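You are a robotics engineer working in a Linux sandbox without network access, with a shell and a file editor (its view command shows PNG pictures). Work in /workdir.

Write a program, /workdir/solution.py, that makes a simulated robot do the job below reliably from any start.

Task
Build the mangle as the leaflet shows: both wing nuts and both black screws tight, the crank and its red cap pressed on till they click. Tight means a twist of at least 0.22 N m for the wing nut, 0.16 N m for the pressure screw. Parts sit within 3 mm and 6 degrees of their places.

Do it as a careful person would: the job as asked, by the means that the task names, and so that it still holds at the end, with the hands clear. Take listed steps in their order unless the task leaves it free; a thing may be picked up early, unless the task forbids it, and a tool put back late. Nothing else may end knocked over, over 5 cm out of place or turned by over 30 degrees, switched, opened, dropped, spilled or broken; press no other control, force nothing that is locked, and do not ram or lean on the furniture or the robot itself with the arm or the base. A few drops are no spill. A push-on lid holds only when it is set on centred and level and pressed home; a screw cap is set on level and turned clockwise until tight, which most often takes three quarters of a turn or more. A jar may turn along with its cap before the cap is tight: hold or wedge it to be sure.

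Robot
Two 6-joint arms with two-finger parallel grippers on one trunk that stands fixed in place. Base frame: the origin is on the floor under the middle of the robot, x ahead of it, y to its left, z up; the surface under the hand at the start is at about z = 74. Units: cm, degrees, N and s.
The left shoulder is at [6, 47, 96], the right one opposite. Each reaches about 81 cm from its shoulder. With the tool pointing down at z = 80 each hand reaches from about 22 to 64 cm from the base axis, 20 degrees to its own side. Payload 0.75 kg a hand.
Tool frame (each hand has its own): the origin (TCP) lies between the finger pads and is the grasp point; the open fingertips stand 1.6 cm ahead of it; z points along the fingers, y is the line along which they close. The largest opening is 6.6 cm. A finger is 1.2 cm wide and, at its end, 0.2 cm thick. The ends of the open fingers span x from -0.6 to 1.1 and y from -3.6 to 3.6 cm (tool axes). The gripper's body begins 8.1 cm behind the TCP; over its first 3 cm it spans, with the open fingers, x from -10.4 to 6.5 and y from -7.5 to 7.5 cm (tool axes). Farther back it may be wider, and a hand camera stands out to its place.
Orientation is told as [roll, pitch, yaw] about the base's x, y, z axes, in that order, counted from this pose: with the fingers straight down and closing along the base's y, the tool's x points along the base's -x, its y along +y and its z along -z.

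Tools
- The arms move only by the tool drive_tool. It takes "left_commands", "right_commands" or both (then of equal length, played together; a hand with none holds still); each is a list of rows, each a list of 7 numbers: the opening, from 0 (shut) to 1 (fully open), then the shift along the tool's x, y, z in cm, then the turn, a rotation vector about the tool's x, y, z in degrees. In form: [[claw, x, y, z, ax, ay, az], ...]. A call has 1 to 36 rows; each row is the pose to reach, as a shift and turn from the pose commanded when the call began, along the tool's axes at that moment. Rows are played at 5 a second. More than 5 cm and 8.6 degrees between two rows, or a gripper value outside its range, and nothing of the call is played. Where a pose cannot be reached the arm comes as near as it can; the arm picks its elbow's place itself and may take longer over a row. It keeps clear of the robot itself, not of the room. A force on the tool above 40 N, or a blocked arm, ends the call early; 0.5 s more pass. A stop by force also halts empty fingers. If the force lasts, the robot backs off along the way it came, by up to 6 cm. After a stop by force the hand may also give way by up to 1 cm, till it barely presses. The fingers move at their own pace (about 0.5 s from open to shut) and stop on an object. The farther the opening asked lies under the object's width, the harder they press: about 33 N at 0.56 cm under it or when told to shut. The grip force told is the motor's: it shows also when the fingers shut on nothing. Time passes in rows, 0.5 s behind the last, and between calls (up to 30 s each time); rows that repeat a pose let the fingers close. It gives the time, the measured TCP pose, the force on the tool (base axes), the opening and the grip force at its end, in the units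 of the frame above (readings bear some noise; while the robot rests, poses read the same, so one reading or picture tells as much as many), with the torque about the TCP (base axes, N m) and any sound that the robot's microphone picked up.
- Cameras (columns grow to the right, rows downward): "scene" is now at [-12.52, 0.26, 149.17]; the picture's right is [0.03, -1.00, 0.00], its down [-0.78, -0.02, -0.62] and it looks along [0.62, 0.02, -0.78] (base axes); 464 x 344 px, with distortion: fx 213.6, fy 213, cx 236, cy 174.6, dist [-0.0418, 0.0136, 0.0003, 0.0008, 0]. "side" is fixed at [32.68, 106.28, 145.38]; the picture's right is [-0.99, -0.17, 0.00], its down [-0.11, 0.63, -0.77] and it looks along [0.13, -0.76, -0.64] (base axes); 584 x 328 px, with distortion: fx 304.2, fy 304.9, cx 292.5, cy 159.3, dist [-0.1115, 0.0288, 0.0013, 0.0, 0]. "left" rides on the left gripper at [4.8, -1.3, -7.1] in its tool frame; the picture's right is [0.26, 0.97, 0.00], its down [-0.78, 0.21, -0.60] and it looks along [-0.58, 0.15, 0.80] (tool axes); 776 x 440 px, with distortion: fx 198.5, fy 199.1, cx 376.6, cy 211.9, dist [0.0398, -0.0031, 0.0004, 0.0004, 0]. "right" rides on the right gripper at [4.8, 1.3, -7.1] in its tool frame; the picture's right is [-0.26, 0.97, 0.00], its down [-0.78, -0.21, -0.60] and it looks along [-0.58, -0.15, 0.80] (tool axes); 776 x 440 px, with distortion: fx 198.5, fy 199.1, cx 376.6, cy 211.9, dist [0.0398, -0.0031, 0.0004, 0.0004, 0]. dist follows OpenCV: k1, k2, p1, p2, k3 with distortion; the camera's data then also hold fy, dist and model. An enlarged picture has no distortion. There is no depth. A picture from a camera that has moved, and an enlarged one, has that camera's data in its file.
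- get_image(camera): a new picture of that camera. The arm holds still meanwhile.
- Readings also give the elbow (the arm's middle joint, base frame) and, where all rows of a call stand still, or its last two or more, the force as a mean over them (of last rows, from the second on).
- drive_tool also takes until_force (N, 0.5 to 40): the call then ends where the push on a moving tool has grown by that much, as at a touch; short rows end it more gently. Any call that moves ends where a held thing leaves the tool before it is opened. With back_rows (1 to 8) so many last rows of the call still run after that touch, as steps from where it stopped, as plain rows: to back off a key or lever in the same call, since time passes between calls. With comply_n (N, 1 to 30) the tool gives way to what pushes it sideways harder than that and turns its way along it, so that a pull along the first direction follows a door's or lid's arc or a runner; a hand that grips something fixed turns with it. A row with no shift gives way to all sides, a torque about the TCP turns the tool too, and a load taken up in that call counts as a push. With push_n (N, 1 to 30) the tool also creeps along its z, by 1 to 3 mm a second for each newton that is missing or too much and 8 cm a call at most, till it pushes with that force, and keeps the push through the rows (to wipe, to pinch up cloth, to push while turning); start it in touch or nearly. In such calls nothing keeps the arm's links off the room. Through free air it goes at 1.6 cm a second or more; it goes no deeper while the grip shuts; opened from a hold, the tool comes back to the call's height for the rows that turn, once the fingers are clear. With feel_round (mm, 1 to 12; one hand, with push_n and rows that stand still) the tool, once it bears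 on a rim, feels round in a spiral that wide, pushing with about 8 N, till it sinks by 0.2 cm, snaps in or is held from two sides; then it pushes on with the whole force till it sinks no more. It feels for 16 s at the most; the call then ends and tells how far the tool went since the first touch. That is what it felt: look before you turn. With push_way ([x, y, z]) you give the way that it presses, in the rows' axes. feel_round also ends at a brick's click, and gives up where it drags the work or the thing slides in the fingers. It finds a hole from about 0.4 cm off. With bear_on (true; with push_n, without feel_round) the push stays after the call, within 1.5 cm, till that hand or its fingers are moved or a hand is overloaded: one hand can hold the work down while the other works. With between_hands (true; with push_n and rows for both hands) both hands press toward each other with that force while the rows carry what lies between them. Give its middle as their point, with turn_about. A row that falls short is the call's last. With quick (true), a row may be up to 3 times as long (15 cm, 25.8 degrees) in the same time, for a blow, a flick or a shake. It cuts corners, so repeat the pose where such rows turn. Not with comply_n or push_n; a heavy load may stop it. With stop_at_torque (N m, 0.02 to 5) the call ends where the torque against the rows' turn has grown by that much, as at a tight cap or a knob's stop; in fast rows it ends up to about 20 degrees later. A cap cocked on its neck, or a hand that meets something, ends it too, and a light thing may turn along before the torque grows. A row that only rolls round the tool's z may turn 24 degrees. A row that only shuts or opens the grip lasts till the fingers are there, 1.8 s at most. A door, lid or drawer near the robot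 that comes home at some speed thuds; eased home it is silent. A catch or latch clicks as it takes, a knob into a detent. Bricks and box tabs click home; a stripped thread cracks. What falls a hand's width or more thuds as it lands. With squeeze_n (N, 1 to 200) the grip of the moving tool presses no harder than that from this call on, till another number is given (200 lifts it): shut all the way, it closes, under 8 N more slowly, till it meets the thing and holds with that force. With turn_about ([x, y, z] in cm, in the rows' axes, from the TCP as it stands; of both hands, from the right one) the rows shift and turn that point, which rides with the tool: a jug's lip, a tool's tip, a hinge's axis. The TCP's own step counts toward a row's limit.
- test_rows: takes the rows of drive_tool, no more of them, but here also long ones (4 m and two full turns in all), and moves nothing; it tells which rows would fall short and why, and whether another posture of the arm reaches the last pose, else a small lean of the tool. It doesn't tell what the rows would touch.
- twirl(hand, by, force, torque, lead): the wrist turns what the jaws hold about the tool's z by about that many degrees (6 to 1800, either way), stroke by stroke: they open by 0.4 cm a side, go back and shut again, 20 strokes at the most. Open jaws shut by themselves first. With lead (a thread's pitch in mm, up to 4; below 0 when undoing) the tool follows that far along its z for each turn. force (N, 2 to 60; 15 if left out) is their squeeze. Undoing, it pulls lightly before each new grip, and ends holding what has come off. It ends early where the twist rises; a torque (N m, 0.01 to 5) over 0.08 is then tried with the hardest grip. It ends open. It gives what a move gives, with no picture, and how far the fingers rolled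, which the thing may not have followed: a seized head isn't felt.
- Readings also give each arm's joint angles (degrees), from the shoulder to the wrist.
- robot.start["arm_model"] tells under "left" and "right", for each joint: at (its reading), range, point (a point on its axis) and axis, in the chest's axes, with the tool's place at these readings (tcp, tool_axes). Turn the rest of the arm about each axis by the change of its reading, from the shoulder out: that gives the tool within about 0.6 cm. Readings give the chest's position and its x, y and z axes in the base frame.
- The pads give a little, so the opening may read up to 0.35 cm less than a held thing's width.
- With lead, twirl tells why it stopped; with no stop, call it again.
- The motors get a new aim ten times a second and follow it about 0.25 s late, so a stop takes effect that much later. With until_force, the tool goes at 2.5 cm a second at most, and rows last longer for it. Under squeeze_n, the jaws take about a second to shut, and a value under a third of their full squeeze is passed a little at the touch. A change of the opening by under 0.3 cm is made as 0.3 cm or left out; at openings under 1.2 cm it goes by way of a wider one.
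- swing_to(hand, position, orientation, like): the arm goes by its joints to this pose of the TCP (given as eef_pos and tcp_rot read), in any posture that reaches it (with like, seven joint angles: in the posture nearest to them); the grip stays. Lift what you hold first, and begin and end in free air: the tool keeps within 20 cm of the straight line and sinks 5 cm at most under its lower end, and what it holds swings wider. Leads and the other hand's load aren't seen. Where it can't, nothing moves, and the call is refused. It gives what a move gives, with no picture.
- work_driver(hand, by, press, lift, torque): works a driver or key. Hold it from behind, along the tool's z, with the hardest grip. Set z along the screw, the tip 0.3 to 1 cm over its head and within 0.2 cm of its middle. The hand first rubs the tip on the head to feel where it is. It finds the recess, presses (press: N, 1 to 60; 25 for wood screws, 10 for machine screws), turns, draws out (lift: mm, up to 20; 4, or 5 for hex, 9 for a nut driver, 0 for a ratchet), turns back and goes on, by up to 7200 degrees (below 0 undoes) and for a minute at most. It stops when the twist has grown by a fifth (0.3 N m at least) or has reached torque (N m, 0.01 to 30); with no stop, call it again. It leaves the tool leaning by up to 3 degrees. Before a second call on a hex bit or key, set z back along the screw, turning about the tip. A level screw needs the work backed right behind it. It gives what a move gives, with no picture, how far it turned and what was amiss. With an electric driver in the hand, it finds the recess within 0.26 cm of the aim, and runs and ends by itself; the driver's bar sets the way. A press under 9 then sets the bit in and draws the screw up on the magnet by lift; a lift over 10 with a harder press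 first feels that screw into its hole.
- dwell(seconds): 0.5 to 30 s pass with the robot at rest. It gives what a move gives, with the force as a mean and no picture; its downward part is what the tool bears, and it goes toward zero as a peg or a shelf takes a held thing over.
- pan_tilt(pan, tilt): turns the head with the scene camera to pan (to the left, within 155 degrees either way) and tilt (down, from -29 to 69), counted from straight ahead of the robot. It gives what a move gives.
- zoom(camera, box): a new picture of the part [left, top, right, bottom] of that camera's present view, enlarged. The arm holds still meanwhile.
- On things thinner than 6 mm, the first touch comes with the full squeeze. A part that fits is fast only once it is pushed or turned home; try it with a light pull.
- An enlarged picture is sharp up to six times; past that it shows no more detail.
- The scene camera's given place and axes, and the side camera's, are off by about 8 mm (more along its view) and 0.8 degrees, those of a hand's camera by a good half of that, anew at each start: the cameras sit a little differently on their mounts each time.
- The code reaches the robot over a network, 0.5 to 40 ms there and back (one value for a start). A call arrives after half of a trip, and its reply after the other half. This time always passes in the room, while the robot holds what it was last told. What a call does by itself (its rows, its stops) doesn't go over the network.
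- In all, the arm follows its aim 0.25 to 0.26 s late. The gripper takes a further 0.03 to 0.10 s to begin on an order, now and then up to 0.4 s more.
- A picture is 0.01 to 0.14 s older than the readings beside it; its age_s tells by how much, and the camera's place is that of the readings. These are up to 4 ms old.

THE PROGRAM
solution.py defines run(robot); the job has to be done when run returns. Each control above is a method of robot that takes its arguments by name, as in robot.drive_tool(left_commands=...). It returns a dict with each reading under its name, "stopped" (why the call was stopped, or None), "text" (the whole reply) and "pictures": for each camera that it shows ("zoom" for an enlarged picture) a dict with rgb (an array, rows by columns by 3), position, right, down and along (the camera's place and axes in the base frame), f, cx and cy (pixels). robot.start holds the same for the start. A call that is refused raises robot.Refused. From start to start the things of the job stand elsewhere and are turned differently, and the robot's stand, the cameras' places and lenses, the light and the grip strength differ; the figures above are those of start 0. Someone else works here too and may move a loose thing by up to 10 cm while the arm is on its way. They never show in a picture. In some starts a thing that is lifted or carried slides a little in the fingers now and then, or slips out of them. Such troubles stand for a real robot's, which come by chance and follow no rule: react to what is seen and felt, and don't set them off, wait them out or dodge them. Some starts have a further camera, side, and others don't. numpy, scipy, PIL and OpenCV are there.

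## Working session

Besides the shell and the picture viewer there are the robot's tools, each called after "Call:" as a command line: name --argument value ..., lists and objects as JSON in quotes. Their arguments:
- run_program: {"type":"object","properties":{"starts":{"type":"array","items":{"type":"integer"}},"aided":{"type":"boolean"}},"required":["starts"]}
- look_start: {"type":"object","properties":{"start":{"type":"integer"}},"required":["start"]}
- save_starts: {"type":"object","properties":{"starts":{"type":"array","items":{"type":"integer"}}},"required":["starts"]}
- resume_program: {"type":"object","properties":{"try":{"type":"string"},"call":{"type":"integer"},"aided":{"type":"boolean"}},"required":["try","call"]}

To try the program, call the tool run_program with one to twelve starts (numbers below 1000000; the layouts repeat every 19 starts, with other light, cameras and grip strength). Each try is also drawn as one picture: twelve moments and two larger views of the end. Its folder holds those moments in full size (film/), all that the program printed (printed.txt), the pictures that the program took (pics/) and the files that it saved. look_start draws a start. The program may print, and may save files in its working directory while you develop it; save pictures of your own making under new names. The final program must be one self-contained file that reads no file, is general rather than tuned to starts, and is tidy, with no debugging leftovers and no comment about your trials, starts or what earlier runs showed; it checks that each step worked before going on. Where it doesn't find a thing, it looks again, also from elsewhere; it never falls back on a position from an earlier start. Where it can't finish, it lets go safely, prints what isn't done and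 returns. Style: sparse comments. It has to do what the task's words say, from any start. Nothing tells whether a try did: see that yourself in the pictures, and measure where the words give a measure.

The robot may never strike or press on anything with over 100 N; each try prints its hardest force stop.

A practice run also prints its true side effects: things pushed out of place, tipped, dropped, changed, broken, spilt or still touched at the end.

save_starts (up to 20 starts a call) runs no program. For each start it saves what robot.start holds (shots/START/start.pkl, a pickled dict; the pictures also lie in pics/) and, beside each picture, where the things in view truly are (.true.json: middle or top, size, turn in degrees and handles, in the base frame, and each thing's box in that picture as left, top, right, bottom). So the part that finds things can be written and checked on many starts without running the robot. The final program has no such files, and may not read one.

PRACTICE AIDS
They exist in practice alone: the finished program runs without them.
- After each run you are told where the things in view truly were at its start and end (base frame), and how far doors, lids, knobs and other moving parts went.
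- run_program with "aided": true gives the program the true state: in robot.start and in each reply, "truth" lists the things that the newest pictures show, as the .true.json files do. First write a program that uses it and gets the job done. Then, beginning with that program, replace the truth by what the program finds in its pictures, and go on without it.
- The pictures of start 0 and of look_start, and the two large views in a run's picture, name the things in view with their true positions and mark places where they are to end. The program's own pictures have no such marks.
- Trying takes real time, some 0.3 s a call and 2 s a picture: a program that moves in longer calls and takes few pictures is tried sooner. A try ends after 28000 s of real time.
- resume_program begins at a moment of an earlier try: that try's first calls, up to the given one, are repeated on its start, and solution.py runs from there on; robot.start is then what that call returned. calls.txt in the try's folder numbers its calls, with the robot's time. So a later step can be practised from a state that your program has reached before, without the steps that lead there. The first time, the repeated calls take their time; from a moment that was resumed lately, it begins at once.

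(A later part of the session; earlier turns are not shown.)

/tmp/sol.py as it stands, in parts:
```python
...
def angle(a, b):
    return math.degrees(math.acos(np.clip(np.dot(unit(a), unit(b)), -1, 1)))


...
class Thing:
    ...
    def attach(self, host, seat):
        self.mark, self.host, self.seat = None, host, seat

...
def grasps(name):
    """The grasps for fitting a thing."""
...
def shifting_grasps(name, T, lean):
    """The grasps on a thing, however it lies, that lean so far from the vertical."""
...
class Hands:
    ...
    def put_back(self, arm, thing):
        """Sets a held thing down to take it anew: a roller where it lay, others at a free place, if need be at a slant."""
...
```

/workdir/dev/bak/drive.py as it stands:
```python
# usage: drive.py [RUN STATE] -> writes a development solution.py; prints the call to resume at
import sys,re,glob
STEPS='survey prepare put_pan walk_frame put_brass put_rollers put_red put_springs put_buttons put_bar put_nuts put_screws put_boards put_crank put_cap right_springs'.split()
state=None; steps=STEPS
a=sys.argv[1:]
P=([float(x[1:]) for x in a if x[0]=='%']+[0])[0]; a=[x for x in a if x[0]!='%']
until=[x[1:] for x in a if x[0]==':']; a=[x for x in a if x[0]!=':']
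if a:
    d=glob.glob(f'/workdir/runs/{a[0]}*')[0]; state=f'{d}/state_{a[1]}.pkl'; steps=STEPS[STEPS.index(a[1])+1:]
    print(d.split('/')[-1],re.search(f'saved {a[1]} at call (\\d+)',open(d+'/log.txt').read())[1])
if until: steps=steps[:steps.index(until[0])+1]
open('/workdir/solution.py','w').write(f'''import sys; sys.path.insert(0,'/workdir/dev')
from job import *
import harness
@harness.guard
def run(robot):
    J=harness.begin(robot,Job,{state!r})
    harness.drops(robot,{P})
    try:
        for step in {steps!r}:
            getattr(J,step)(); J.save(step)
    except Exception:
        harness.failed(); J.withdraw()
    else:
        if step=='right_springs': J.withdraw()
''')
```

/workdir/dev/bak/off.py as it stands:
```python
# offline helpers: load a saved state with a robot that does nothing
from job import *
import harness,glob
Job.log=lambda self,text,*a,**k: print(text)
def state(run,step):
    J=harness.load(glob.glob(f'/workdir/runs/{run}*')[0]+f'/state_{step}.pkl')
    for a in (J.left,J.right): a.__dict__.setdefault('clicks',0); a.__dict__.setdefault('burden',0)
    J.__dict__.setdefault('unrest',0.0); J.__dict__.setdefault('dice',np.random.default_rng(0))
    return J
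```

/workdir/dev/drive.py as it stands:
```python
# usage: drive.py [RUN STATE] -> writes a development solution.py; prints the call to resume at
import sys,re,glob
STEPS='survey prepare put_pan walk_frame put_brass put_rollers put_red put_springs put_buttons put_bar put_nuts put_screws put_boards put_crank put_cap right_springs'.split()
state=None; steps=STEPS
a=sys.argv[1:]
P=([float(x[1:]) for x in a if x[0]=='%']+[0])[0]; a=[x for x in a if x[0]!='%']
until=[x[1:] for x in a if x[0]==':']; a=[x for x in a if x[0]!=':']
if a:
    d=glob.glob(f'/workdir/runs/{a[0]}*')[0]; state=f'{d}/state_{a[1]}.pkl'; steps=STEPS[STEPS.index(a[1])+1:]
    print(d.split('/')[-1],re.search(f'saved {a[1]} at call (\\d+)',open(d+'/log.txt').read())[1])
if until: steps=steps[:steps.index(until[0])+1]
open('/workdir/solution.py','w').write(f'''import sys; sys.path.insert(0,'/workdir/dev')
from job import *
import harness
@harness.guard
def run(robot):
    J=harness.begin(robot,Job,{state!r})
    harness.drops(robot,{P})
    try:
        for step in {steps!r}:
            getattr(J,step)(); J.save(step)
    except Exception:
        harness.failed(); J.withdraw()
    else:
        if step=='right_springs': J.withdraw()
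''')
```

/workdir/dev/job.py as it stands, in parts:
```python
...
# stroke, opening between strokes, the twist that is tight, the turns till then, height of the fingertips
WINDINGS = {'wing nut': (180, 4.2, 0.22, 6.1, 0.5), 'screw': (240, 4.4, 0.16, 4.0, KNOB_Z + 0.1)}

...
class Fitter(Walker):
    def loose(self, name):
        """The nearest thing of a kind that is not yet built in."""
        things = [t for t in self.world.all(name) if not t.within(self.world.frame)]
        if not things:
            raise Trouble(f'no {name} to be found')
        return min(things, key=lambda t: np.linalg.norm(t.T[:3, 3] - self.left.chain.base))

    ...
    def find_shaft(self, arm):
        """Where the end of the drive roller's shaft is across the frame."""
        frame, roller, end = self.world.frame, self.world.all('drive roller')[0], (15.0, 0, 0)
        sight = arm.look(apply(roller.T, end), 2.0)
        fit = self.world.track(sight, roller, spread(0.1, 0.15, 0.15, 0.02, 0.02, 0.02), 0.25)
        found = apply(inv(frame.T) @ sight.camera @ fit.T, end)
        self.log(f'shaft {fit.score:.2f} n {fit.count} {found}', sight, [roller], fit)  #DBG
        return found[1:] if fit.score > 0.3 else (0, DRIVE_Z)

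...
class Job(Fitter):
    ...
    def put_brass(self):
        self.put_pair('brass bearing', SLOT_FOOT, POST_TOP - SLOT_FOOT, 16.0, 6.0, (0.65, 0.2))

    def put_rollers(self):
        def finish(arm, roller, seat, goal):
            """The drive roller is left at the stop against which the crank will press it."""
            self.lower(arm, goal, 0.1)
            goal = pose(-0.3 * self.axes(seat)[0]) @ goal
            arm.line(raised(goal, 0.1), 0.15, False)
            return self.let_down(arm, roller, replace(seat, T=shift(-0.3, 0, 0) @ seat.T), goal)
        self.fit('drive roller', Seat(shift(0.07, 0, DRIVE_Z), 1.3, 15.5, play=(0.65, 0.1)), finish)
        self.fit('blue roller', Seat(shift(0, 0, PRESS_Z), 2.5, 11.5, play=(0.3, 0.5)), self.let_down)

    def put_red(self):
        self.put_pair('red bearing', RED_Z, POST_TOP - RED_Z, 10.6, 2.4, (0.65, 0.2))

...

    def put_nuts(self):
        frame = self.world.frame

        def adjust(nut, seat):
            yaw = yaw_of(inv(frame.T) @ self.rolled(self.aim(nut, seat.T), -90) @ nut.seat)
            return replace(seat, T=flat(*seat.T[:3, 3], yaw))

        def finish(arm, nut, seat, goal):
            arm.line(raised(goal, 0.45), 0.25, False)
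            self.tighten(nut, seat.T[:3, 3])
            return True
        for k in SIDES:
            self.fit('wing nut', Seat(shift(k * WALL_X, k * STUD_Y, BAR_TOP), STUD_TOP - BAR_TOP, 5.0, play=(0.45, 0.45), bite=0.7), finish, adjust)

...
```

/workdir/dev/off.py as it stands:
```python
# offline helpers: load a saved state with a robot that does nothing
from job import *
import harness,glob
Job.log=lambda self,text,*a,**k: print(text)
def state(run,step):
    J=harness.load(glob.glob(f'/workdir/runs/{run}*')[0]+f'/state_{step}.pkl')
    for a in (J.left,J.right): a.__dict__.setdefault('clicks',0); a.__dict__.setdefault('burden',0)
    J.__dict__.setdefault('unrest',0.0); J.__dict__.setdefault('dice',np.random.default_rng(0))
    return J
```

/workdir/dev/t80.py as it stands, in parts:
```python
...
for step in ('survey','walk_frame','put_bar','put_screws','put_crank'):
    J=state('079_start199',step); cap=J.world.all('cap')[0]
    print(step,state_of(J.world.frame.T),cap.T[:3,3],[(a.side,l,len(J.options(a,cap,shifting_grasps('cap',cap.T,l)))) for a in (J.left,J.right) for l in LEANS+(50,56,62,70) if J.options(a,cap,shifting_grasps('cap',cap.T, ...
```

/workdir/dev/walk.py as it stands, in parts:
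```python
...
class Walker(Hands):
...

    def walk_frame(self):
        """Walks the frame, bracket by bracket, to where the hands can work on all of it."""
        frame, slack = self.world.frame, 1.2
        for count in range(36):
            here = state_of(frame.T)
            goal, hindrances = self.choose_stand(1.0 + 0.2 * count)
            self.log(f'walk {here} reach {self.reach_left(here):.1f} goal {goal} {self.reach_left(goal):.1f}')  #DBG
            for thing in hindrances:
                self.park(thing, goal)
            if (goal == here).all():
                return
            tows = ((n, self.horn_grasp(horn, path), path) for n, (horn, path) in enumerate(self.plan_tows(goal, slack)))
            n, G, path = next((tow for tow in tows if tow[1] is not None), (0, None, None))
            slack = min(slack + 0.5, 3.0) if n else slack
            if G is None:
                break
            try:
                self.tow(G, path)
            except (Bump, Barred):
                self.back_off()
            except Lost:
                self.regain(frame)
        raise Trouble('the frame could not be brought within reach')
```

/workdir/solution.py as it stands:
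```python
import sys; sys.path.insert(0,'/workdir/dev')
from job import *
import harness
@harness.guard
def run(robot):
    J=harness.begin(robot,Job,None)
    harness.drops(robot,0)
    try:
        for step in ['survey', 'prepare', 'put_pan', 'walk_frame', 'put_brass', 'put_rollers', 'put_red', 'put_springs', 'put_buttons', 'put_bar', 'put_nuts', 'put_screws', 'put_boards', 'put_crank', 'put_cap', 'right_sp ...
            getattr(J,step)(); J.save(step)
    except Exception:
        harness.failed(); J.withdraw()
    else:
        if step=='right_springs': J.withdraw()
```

```bash
cd /workdir/dev; cat > t82.py <<'E'
from off import *
import time
np.set_printoptions(precision=1,suppress=True,linewidth=200)
for run,step,names in (('079_start202','put_nuts',['screw','cap','crank','board']),('079_start199','walk_frame',['brass bearing','red bearing','spring','button','wing nut','top bar','blue roller','drive roller']),('079_start199','prepare',['pan'])):
  for name in names:
    for side in ('left','right'):
      for lean in ((0,24,45,62) if name=='screw' else (0,35)):
        J=state(run,step); t=J.loose(name); arm=getattr(J,side)
        Gs=shifting_grasps(name,t.T,lean) if 'roller' not in name else grasps(name)[:1]
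        G=Gs[0]; t.source,t.grasp=t.T,G; t.attach(arm,inv(G)); out=[]
        def set_down(arm,thing,place,opening):
            out.append((place[:3,3],round(angle(place[:3,2],EZ)),round(angle((place@G)[:3,2],-EZ)))); return True
        J.set_down=set_down; t0=time.time()
        try: J.put_back(arm,t); r='ok'
        except Exception as e: r=repr(e)[:30]
        print(name,side,lean,r,out,f'{time.time()-t0:.1f}')
E
python t82.py; grep -h real /workdir/runs/079*/printed.txt
```

```text
screw left 0 Lost(<world.Thing object at 0x [(array([49. , 12. , 74.2]), 55, 55)] 0.1
screw left 24 Lost(<world.Thing object at 0x [(array([49. , 12. , 74.2]), 54, 30)] 5.5
screw left 45 ok [(array([49. , 12. , 74.3]), 76, 31)] 0.1
screw left 62 ok [(array([49. , 12. , 74.3]), 76, 14)] 0.1
screw right 0 Lost(<world.Thing object at 0x [(array([49. , 10.5, 74.2]), 55, 55)] 0.1
screw right 24 Lost(<world.Thing object at 0x [(array([49. ,  9. , 74.2]), 54, 30)] 4.9
screw right 45 ok [(array([49. ,  9. , 74.3]), 76, 31)] 0.1
screw right 62 ok [(array([29.5, -4.5, 74.3]), 76, 14)] 0.1
cap left 0 ok [(array([29.5, -7.5, 74. ]), 0, 0)] 0.1
cap left 35 ok [(array([ 34., -12.,  74.]), 0, 35)] 0.1
cap right 0 ok [(array([ 32.5, -34.5,  74. ]), 0, 0)] 0.1
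cap right 35 ok [(array([ 32.5, -34.5,  74. ]), 0, 35)] 0.1
crank left 0 ok [(array([29.5, -7.5, 74. ]), 0, 0)] 0.1
crank left 35 ok [(array([ 34., -12.,  74.]), 0, 35)] 0.1
crank right 0 ok [(array([ 35.5, -36. ,  74. ]), 0, 0)] 0.1
crank right 35 ok [(array([ 34., -36.,  74.]), 0, 35)] 0.1
board left 0 ok [(array([35.5, 52.5, 74. ]), 0, 0)] 0.2
board left 35 ok [(array([35.5, 52.5, 74. ]), 0, 35)] 0.2
board right 0 ok [(array([40., -9., 74.]), 0, 0)] 0.2
board right 35 ok [(array([52.,  3., 74.]), 0, 35)] 0.2
brass bearing left 0 ok [(array([35.5, 33. , 74. ]), 0, 0)] 0.1
brass bearing left 35 ok [(array([35.5, 33. , 74. ]), 0, 35)] 0.1
brass bearing right 0 ok [(array([31., -3., 74.]), 0, 0)] 0.1
brass bearing right 35 ok [(array([31., -3., 74.]), 0, 35)] 0.1
red bearing left 0 ok [(array([35.5, 33. , 74. ]), 0, 0)] 0.1
red bearing left 35 ok [(array([35.5, 33. , 74. ]), 0, 35)] 0.1
red bearing right 0 ok [(array([31., -3., 74.]), 0, 0)] 0.1
red bearing right 35 ok [(array([31., -3., 74.]), 0, 35)] 0.1
spring left 0 ok [(array([35.5, 33. , 74. ]), 0, 0)] 0.1
spring left 35 ok [(array([35.5, 33. , 74. ]), 0, 35)] 0.1
spring right 0 ok [(array([37.,  0., 74.]), 0, 0)] 0.0
spring right 35 ok [(array([37.,  0., 74.]), 0, 35)] 0.1
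button left 0 ok [(array([35.5, 33. , 74. ]), 0, 0)] 0.1
button left 35 ok [(array([35.5, 33. , 74. ]), 0, 35)] 0.1
button right 0 ok [(array([31., -3., 74.]), 0, 0)] 0.1
button right 35 ok [(array([31., -3., 74.]), 0, 35)] 0.1
wing nut left 0 ok [(array([35.5, 33. , 74. ]), 0, 0)] 0.1
wing nut left 35 ok [(array([35.5, 33. , 74. ]), 0, 35)] 0.1
wing nut right 0 ok [(array([35.5,  3. , 74. ]), 0, 0)] 0.1
wing nut right 35 ok [(array([35.5,  3. , 74. ]), 0, 35)] 0.1
top bar left 0 ok [(array([40., 84., 74.]), 0, 0)] 0.2
top bar left 35 ok [(array([32.5, 84. , 74. ]), 0, 35)] 0.2
top bar right 0 ok [(array([ 41.5, -19.5,  74. ]), 0, 0)] 0.2
top bar right 35 ok [(array([56.5, -7.5, 74. ]), 0, 35)] 0.2
blue roller left 0 ok [(array([46.9, 57.9, 76.8]), 0, 15)] 0.2
blue roller left 35 ok [(array([46.9, 57.9, 76.8]), 0, 15)] 0.2
blue roller right 0 ok [(array([ 35.5, -15. ,  76. ]), 0, 15)] 0.2
blue roller right 35 ok [(array([ 35.5, -15. ,  76. ]), 0, 15)] 0.2
drive roller left 0 ok [(array([47.7, 50.4, 76.8]), 0, 15)] 0.2
drive roller left 35 ok [(array([47.7, 50.4, 76.8]), 0, 15)] 0.2
drive roller right 0 ok [(array([ 35.5, -15. ,  76. ]), 0, 15)] 0.2
drive roller right 35 ok [(array([ 35.5, -15. ,  76. ]), 0, 15)] 0.2
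pan left 0 ok [(array([37., 33., 74.]), 0, 0)] 0.2
pan left 35 ok [(array([35.5, 33. , 74. ]), 0, 35)] 0.2
pan right 0 ok [(array([ 34., -21.,  74.]), 0, 0)] 0.2
pan right 35 ok [(array([ 34., -21.,  74.]), 0, 35)] 0.2
real 2474 cpu 105 MB 326
real 2065 cpu 85 MB 325
real 1360 cpu 76 MB 325
real 2230 cpu 77 MB 326
real 2030 cpu 76 MB 325
real 1889 cpu 77 MB 326
real 1688 cpu 82 MB 326
real 2626 cpu 91 MB 325
```

```bash
cd /workdir/dev; python drive.py
```

```text
(no output)
```

Call:
run_program --starts '[216,221,218,223,210,222,209,212]'

```text
start 216: the program ran to its end; ended at 1862 s after 1231 calls; force stops 0; side effects: none; picture: runs/080_start216/film.png
truly, at the start (base frame, cm): mangle frame middle [55.6, 11.3, 83.8], turned -84.0 degrees; drip pan middle [60.5, -25.6, 75.0], turned -69.0 degrees; drive roller middle [49.0, 30.0, 76.8], turned -87.0 degrees; pressure roller middle [47.2, 37.5, 76.8], turned -87.0 degrees; top bar middle [37.2, 9.9, 75.3], turned -98.0 degrees; brass bearing middle [30.8, -8.0, 75.1], turned -77.0 degrees; sliding bearing middle [37.1, -5.9, 75.7], turned -81.0 degrees; coil spring middle [41.3, -15.5, 75.4], turned -124.0 degrees; spring button middle [35.0, -22.1, 74.7], turned -85.0 degrees; feed board middle [42.8, 45.6, 74.5], turned 2.0 degrees; brass bearing middle [32.4, -13.3, 75.1], turned -98.0 degrees; sliding bearing middle [49.2, -4.6, 75.7], turned -92.0 degrees; coil spring middle [31.1, -23.0, 75.4], turned -106.0 degrees; spring button middle [31.9, -29.7, 74.7], turned -78.0 degrees; feed board middle [54.0, 59.1, 74.5], turned -18.0 degrees; wing nut middle [41.2, -10.9, 75.0], turned -10.0 degrees
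truly, at the end (base frame, cm): mangle frame middle [35.7, 14.9, 83.8], turned -96.0 degrees; drip pan middle [35.7, 15.0, 76.6], turned -96.0 degrees; drive roller middle [35.5, 13.7, 80.4], turned 174.0 degrees; pressure roller middle [35.7, 14.9, 84.3], turned 174.0 degrees; top bar middle [35.8, 14.9, 91.9], turned -96.0 degrees; brass bearing middle [36.7, 25.4, 79.7], turned 84.0 degrees; sliding bearing middle [36.8, 25.4, 85.6], turned -96.0 degrees; coil spring middle [36.8, 25.4, 87.5], turned 12.0 degrees; spring button middle [36.7, 25.5, 89.0], turned 67.0 degrees; feed board middle [41.3, 14.3, 81.7], turned 84.0 degrees; brass bearing middle [34.6, 4.5, 79.7], turned -96.0 degrees; sliding bearing middle [34.7, 4.5, 85.6], turned -96.0 degrees; coil spring middle [34.6, 4.5, 87.5], turned 33.0 degrees; spring button middle [34.6, 4.5, 89.1], turned 76.0 degrees; feed board middle [30.1, 15.5, 81.7], turned -96.0 degrees; wing nut middle [33.7, 25.7, 92.8], turned -138.0 degrees
real 2225 cpu 108 MB 326

start 221: the program ran to its end; ended at 2393 s after 1596 calls; force stops 0; side effects: none; picture: runs/080_start221/film.png
truly, at the start (base frame, cm): mangle frame middle [56.2, 8.6, 83.8], turned -101.0 degrees; drip pan middle [66.7, -19.8, 75.0], turned -103.0 degrees; drive roller middle [48.0, 29.2, 76.8], turned -79.0 degrees; pressure roller middle [45.1, 36.4, 76.8], turned -79.0 degrees; top bar middle [36.9, 7.2, 75.3], turned -99.0 degrees; brass bearing middle [30.8, -8.9, 75.1], turned -94.0 degrees; sliding bearing middle [37.9, -9.8, 75.7], turned -97.0 degrees; coil spring middle [50.8, -11.6, 75.4], turned -92.0 degrees; spring button middle [31.8, -21.6, 74.7], turned -57.0 degrees; feed board middle [52.1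, 47.1, 74.5], turned -2.0 degrees; brass bearing middle [32.1, -16.2, 75.1], turned -75.0 degrees; sliding bearing middle [40.7, -15.4, 75.7], turned -72.0 degrees; coil spring middle [39.6, -24.0, 75.4], turned -75.0 degrees; spring button middle [34.5, -29.3, 74.7], turned -72.0 degrees; feed board middle [54.7, 57.0, 74.5], turned -8.0 degrees; wing nut middle [45.2, -9.6, 75.0], turned 1.0 degrees
truly, at the end (base frame, cm): mangle frame middle [34.2, 12.8, 83.8], turned -91.0 degrees; drip pan middle [34.2, 12.9, 76.6], turned -91.0 degrees; drive roller middle [34.2, 11.6, 80.4], turned 179.0 degrees; pressure roller middle [34.2, 13.0, 84.3], turned 178.0 degrees; top bar middle [34.3, 12.9, 91.9], turned -91.0 degrees; brass bearing middle [34.4, 23.4, 79.7], turned 89.0 degrees; sliding bearing middle [34.4, 23.4, 85.6], turned -92.0 degrees; coil spring middle [34.2, 23.3, 87.5], turned -54.0 degrees; spring button middle [34.0, 23.3, 89.0], turned 96.0 degrees; feed board middle [40.0, 12.8, 81.7], turned 89.0 degrees; brass bearing middle [34.0, 2.4, 79.7], turned -91.0 degrees; sliding bearing middle [34.1, 2.4, 85.6], turned 89.0 degrees; coil spring middle [34.2, 2.4, 87.5], turned 85.0 degrees; spring button middle [34.4, 2.4, 89.0], turned 82.0 degrees; feed board middle [28.6, 13.0, 81.7], turned -91.0 degrees; wing nut middle [31.3, 23.4, 92.8], turned 20.0 degrees
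  360 s  Looking for the brass bearing.
  402 s  The brass bearing has slipped from the fingers.
v/job.py", line 641, in right_springs
    raise Trouble('the springs still lean')
world.Trouble: the springs still lean

real 2840 cpu 155 MB 325

start 218: the program ran to its end; ended at 2333 s after 1392 calls; force stops 0; side effects: none; picture: runs/080_start218/film.png
truly, at the start (base frame, cm): mangle frame middle [57.5, 31.0, 83.8], turned -84.0 degrees; drip pan middle [62.7, -3.0, 75.0], turned -89.0 degrees; drive roller middle [49.1, 50.0, 76.8], turned -85.0 degrees; pressure roller middle [46.9, 57.4, 76.8], turned -85.0 degrees; top bar middle [39.2, 30.4, 75.3], turned -80.0 degrees; brass bearing middle [29.6, 12.1, 75.1], turned -88.0 degrees; sliding bearing middle [35.6, 12.6, 75.7], turned -76.0 degrees; coil spring middle [37.6, -2.6, 75.4], turned -107.0 degrees; spring button middle [30.0, 0.7, 74.7], turned -66.0 degrees; feed board middle [47.4, 65.8, 74.5], turned -1.0 degrees; brass bearing middle [33.7, 8.0, 75.1], turned -85.0 degrees; sliding bearing middle [41.2, 5.0, 75.7], turned -97.0 degrees; coil spring middle [51.3, -2.3, 75.4], turned -110.0 degrees; spring button middle [32.5, -9.3, 74.7], turned -77.0 degrees; feed board middle [50.5, 79.3, 74.5], turned 29.0 degrees; wing nut middle [51.5, 10.0, 75.0], turned 11.0 degrees
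truly, at the end (base frame, cm): mangle frame middle [47.7, 28.3, 83.8], turned -103.0 degrees; drip pan middle [47.6, 28.4, 76.6], turned -103.0 degrees; drive roller middle [47.3, 26.9, 80.4], turned 167.0 degrees; pressure roller middle [47.8, 28.3, 84.3], turned 167.0 degrees; top bar middle [47.6, 28.2, 91.9], turned -103.0 degrees; brass bearing middle [50.0, 38.6, 79.7], turned -103.0 degrees; sliding bearing middle [50.0, 38.5, 85.6], turned 77.0 degrees; coil spring middle [50.0, 38.4, 87.5], turned -10.0 degrees; spring button middle [50.1, 38.4, 89.0], turned -47.0 degrees; feed board middle [53.2, 27.0, 81.7], turned 77.0 degrees; brass bearing middle [45.4, 18.1, 79.7], turned -103.0 degrees; sliding bearing middle [45.4, 18.0, 85.6], turned -103.0 degrees; coil spring middle [45.4, 18.1, 87.5], turned -163.0 degrees; spring button middle [45.4, 18.0, 89.0], turned -30.0 degrees; feed board middle [50.5, 79.3, 74.5], turned 29.0 degrees; wing nut middle [48.4, 17.4, 92.8], turned -139.0 degrees
  470 s  The spring has slipped from the fingers.
  575 s  Looking for the button.
 1278 s  The board has slipped from the fingers.
 1699 s  The board has slipped from the fingers.
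 1740 s  The board has slipped from the fingers.
 1847 s  The board has slipped from the fingers.
 1901 s  The board has slipped from the fingers.
 2012 s  The board has slipped from the fingers.
 2065 s  The board has slipped from the fingers.
 2126 s  The board has slipped from the fingers.
 2172 s  The board has slipped from the fingers.
 2270 s  Looking for the frame.
 "/workdir/dev/hands.py", line 745, in regain
    raise Trouble(f'lost the {thing.name}')
world.Trouble: lost the frame

real 2392 cpu 197 MB 340

start 223: the program ran to its end; ended at 2023 s after 1311 calls; force stops 0; side effects: none; picture: runs/080_start223/film.png
truly, at the start (base frame, cm): mangle frame middle [53.1, 31.8, 83.8], turned -89.0 degrees; drip pan middle [59.8, -4.3, 75.0], turned -95.0 degrees; drive roller middle [48.5, 50.2, 76.8], turned -91.0 degrees; pressure roller middle [47.3, 57.9, 76.8], turned -91.0 degrees; top bar middle [32.7, 34.0, 75.3], turned -88.0 degrees; brass bearing middle [36.3, 18.4, 75.1], turned -85.0 degrees; sliding bearing middle [48.1, 15.3, 75.7], turned -91.0 degrees; coil spring middle [41.1, 2.0, 75.4], turned -96.0 degrees; spring button middle [35.7, -1.7, 74.7], turned -100.0 degrees; feed board middle [45.2, 67.1, 74.5], turned -1.0 degrees; brass bearing middle [30.5, 8.6, 75.1], turned -70.0 degrees; sliding bearing middle [46.7, 1.0, 75.7], turned -106.0 degrees; coil spring middle [36.9, -6.0, 75.4], turned -76.0 degrees; spring button middle [28.8, -8.3, 74.7], turned -92.0 degrees; feed board middle [57.4, 78.0, 74.5], turned -8.0 degrees; wing nut middle [46.4, 10.9, 75.0], turned 10.0 degrees
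truly, at the end (base frame, cm): mangle frame middle [37.6, 31.8, 83.8], turned -91.0 degrees; drip pan middle [37.5, 31.8, 76.6], turned -91.0 degrees; drive roller middle [37.5, 30.5, 80.4], turned 179.0 degrees; pressure roller middle [37.6, 31.8, 84.3], turned 179.0 degrees; top bar middle [37.5, 31.8, 91.9], turned -92.0 degrees; brass bearing middle [37.3, 21.3, 79.7], turned 89.0 degrees; sliding bearing middle [37.8, 42.3, 85.6], turned -91.0 degrees; coil spring middle [37.8, 42.2, 87.5], turned -55.0 degrees; spring button middle [37.8, 42.2, 89.0], turned -57.0 degrees; feed board middle [43.2, 31.7, 81.7], turned 89.0 degrees; brass bearing middle [37.7, 42.3, 79.7], turned -91.0 degrees; sliding bearing middle [37.4, 21.2, 85.6], turned -91.0 degrees; coil spring middle [37.3, 21.2, 87.5], turned -19.0 degrees; spring button middle [37.4, 21.2, 89.0], turned -40.0 degrees; feed board middle [31.9, 31.9, 81.7], turned -91.0 degrees; wing nut middle [40.4, 21.2, 92.8], turned 48.0 degrees
  502 s  The red bearing has slipped from the fingers.
 1367 s  The crank has slipped from the fingers.
real 2318 cpu 115 MB 325

start 210: the program ran to its end; ended at 1491 s after 1019 calls; force stops 0; side effects: none; picture: runs/080_start210/film.png
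truly, at the start (base frame, cm): mangle frame middle [51.3, 21.1, 83.8], turned -93.0 degrees; drip pan middle [65.6, -12.3, 75.0], turned -124.0 degrees; drive roller middle [45.9, 40.3, 76.8], turned -84.0 degrees; pressure roller middle [43.6, 47.7, 76.8], turned -84.0 degrees; top bar middle [34.0, 16.7, 75.3], turned -85.0 degrees; brass bearing middle [33.5, 1.3, 75.1], turned -85.0 degrees; sliding bearing middle [40.9, -0.4, 75.7], turned -86.0 degrees; coil spring middle [51.8, -9.8, 75.4], turned -121.0 degrees; spring button middle [35.8, -12.4, 74.7], turned -83.0 degrees; feed board middle [50.3, 57.5, 74.5], turned 0.0 degrees; brass bearing middle [29.9, -7.1, 75.1], turned -91.0 degrees; sliding bearing middle [40.0, -4.5, 75.7], turned -90.0 degrees; coil spring middle [36.3, -18.1, 75.4], turned -85.0 degrees; spring button middle [34.9, -5.6, 74.7], turned -84.0 degrees; feed board middle [45.7, 69.2, 74.5], turned -20.0 degrees; wing nut middle [47.4, 1.4, 75.0], turned -27.0 degrees
truly, at the end (base frame, cm): mangle frame middle [40.2, 20.1, 83.8], turned -92.0 degrees; drip pan middle [40.2, 20.1, 76.6], turned -92.0 degrees; drive roller middle [40.1, 18.8, 80.4], turned 178.0 degrees; pressure roller middle [40.3, 20.1, 84.3], turned 178.0 degrees; top bar middle [40.2, 20.1, 91.9], turned -92.0 degrees; brass bearing middle [40.5, 30.7, 79.7], turned -92.0 degrees; sliding bearing middle [40.6, 30.6, 85.6], turned -92.0 degrees; coil spring middle [40.0, 9.5, 87.5], turned -19.0 degrees; spring button middle [40.0, 9.5, 89.0], turned -26.0 degrees; feed board middle [34.6, 20.3, 81.7], turned -92.0 degrees; brass bearing middle [39.9, 9.7, 79.7], turned -92.0 degrees; sliding bearing middle [40.0, 9.6, 85.6], turned -92.0 degrees; coil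 spring middle [40.6, 30.5, 87.5], turned -20.0 degrees; spring button middle [40.7, 30.6, 89.0], turned -26.0 degrees; feed board middle [45.9, 19.9, 81.7], turned 88.0 degrees; wing nut middle [37.5, 30.7, 92.8], turned 46.0 degrees
 1180 s  The board has slipped from the fingers.
real 1900 cpu 86 MB 326

start 222: the program ran to its end; ended at 1706 s after 1110 calls; force stops 0; side effects: none; picture: runs/080_start222/film.png
truly, at the start (base frame, cm): mangle frame middle [55.3, 22.0, 83.8], turned -95.0 degrees; drip pan middle [63.6, -11.1, 75.0], turned -104.0 degrees; drive roller middle [47.7, 40.7, 76.8], turned -85.0 degrees; pressure roller middle [45.7, 48.2, 76.8], turned -85.0 degrees; top bar middle [33.5, 18.9, 75.3], turned -86.0 degrees; brass bearing middle [44.7, -9.8, 75.1], turned -103.0 degrees; sliding bearing middle [38.0, 2.1, 75.7], turned -74.0 degrees; coil spring middle [38.8, -8.1, 75.4], turned -82.0 degrees; spring button middle [29.7, -11.6, 74.7], turned -76.0 degrees; feed board middle [49.9, 57.2, 74.5], turned -1.0 degrees; brass bearing middle [32.5, -4.3, 75.1], turned -105.0 degrees; sliding bearing middle [39.1, -2.6, 75.7], turned -92.0 degrees; coil spring middle [52.0, -7.9, 75.4], turned -56.0 degrees; spring button middle [35.9, -15.1, 74.7], turned -93.0 degrees; feed board middle [48.4, 68.5, 74.5], turned -17.0 degrees; wing nut middle [60.0, 5.3, 75.0], turned 5.0 degrees
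truly, at the end (base frame, cm): mangle frame middle [41.6, 21.7, 83.8], turned -95.0 degrees; drip pan middle [41.6, 21.7, 76.6], turned -96.0 degrees; drive roller middle [41.6, 20.5, 80.4], turned 175.0 degrees; pressure roller middle [41.4, 21.9, 84.3], turned 175.0 degrees; top bar middle [41.6, 21.6, 91.9], turned -95.0 degrees; brass bearing middle [40.7, 11.3, 79.7], turned 85.0 degrees; sliding bearing middle [42.5, 32.1, 85.6], turned -95.0 degrees; coil spring middle [42.7, 32.2, 87.5], turned -29.0 degrees; spring button middle [42.9, 32.1, 89.0], turned -19.0 degrees; feed board middle [49.9, 23.4, 78.2], turned 43.0 degrees; brass bearing middle [42.6, 32.2, 79.7], turned -95.0 degrees; sliding bearing middle [40.7, 11.3, 85.6], turned -95.0 degrees; coil spring middle [40.8, 11.3, 87.5], turned 35.0 degrees; spring button middle [41.0, 11.4, 89.0], turned -35.0 degrees; feed board middle [48.4, 68.5, 74.5], turned -17.0 degrees; wing nut middle [43.8, 11.0, 92.8], turned 33.0 degrees
  384 s  The red bearing has slipped from the fingers.
  557 s  Looking for the button.
  896 s  The wing nut has slipped from the fingers.
  964 s  Looking for the wing nut.
 1377 s  The board has slipped from the fingers.
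 1548 s  Looking for the board.
 1647 s  Looking for the board.
", line 578, in persist
    raise Trouble(f'could not {what} the {thing.name}')
world.Trouble: could not move the board

real 1945 cpu 141 MB 326

start 209: the program ran to its end; ended at 653 s after 470 calls; force stops 0; side effects: mg spring1 on the floor; picture: runs/080_start209/film.png
truly, at the start (base frame, cm): mangle frame middle [55.0, 18.3, 83.8], turned -76.0 degrees; drip pan middle [63.8, -14.0, 75.0], turned -63.0 degrees; drive roller middle [44.7, 38.4, 76.8], turned -92.0 degrees; pressure roller middle [43.5, 46.1, 76.8], turned -92.0 degrees; top bar middle [35.6, 16.8, 75.3], turned -96.0 degrees; brass bearing middle [32.2, 0.1, 75.1], turned -85.0 degrees; sliding bearing middle [40.4, 1.4, 75.7], turned -98.0 degrees; coil spring middle [39.9, -11.9, 75.4], turned -96.0 degrees; spring button middle [34.6, -12.5, 74.7], turned -92.0 degrees; feed board middle [62.6, 56.1, 74.5], turned 6.0 degrees; brass bearing middle [31.9, -5.5, 75.1], turned -104.0 degrees; sliding bearing middle [38.6, -5.5, 75.7], turned -114.0 degrees; coil spring middle [36.9, -17.0, 75.4], turned -90.0 degrees; spring button middle [44.0, -24.0, 74.7], turned -64.0 degrees; feed board middle [48.4, 67.7, 74.5], turned -2.0 degrees; wing nut middle [46.4, -0.5, 75.0], turned -2.0 degrees
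truly, at the end (base frame, cm): mangle frame middle [42.8, 19.6, 83.8], turned -94.0 degrees; drip pan middle [42.7, 19.6, 76.6], turned -94.0 degrees; drive roller middle [42.6, 18.3, 80.4], turned 176.0 degrees; pressure roller middle [42.9, 19.5, 84.3], turned 177.0 degrees; top bar middle [46.1, 79.2, 75.3], turned 0.0 degrees; brass bearing middle [43.4, 30.1, 79.7], turned -94.0 degrees; sliding bearing middle [43.4, 30.1, 85.6], turned -93.0 degrees; coil spring middle [43.4, 30.1, 87.5], turned -1.0 degrees; spring button middle [34.6, -12.5, 74.7], turned -92.0 degrees; feed board middle [62.6, 56.1, 74.5], turned 6.0 degrees; brass bearing middle [42.1, 9.2, 79.7], turned -94.0 degrees; sliding bearing middle [42.1, 9.1, 85.6], turned -93.0 degrees; coil spring middle [22.0, -62.5, 1.0], turned 58.0 degrees; spring button middle [44.0, -24.0, 74.7], turned -64.0 degrees; feed board middle [48.4, 67.7, 74.5], turned -2.0 degrees; wing nut middle [46.4, -0.5, 75.0], turned -2.0 degrees
  235 s  The brass bearing has slipped from the fingers.
  585 s  The spring has slipped from the fingers.
"/workdir/dev/hands.py", line 745, in regain
    raise Trouble(f'lost the {thing.name}')
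world.Trouble: lost the spring

real 594 cpu 63 MB 332

start 212: the program ran to its end; ended at 1691 s after 1145 calls; force stops 0; side effects: none; picture: runs/080_start212/film.png
truly, at the start (base frame, cm): mangle frame middle [47.1, 16.1, 83.8], turned -86.0 degrees; drip pan middle [54.2, -18.2, 75.0], turned -91.0 degrees; drive roller middle [45.2, 35.1, 76.8], turned -90.0 degrees; pressure roller middle [43.8, 42.7, 76.8], turned -90.0 degrees; top bar middle [28.8, 18.6, 75.3], turned -90.0 degrees; brass bearing middle [28.5, -1.1, 75.1], turned -116.0 degrees; sliding bearing middle [35.3, -3.8, 75.7], turned -97.0 degrees; coil spring middle [33.9, -17.3, 75.4], turned -64.0 degrees; spring button middle [24.4, -17.7, 74.7], turned -75.0 degrees; feed board middle [48.0, 51.3, 74.5], turned -2.0 degrees; brass bearing middle [28.2, -7.7, 75.1], turned -85.0 degrees; sliding bearing middle [35.5, -9.5, 75.7], turned -72.0 degrees; coil spring middle [29.4, -16.3, 75.4], turned -67.0 degrees; spring button middle [30.3, -26.8, 74.7], turned -63.0 degrees; feed board middle [52.5, 64.6, 74.5], turned -18.0 degrees; wing nut middle [40.1, 0.6, 75.0], turned -9.0 degrees
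truly, at the end (base frame, cm): mangle frame middle [37.9, 17.0, 83.8], turned -102.0 degrees; drip pan middle [37.8, 17.1, 76.6], turned -102.0 degrees; drive roller middle [37.5, 15.8, 80.4], turned 168.0 degrees; pressure roller middle [37.7, 17.0, 84.3], turned 168.0 degrees; top bar middle [37.9, 17.0, 91.9], turned -102.0 degrees; brass bearing middle [40.0, 27.4, 79.7], turned -102.0 degrees; sliding bearing middle [40.0, 27.2, 85.6], turned -102.0 degrees; coil spring middle [35.8, 6.7, 87.5], turned -10.0 degrees; spring button middle [40.3, 27.2, 89.0], turned 94.0 degrees; feed board middle [43.4, 15.9, 81.7], turned 78.0 degrees; brass bearing middle [35.7, 6.8, 79.7], turned -102.0 degrees; sliding bearing middle [35.7, 6.7, 85.6], turned 78.0 degrees; coil spring middle [40.1, 27.2, 87.5], turned 4.0 degrees; spring button middle [35.9, 6.7, 89.0], turned 5.0 degrees; feed board middle [32.2, 18.2, 81.7], turned -102.0 degrees; wing nut middle [37.0, 27.9, 92.8], turned -145.0 degrees
real 2174 cpu 98 MB 326
```

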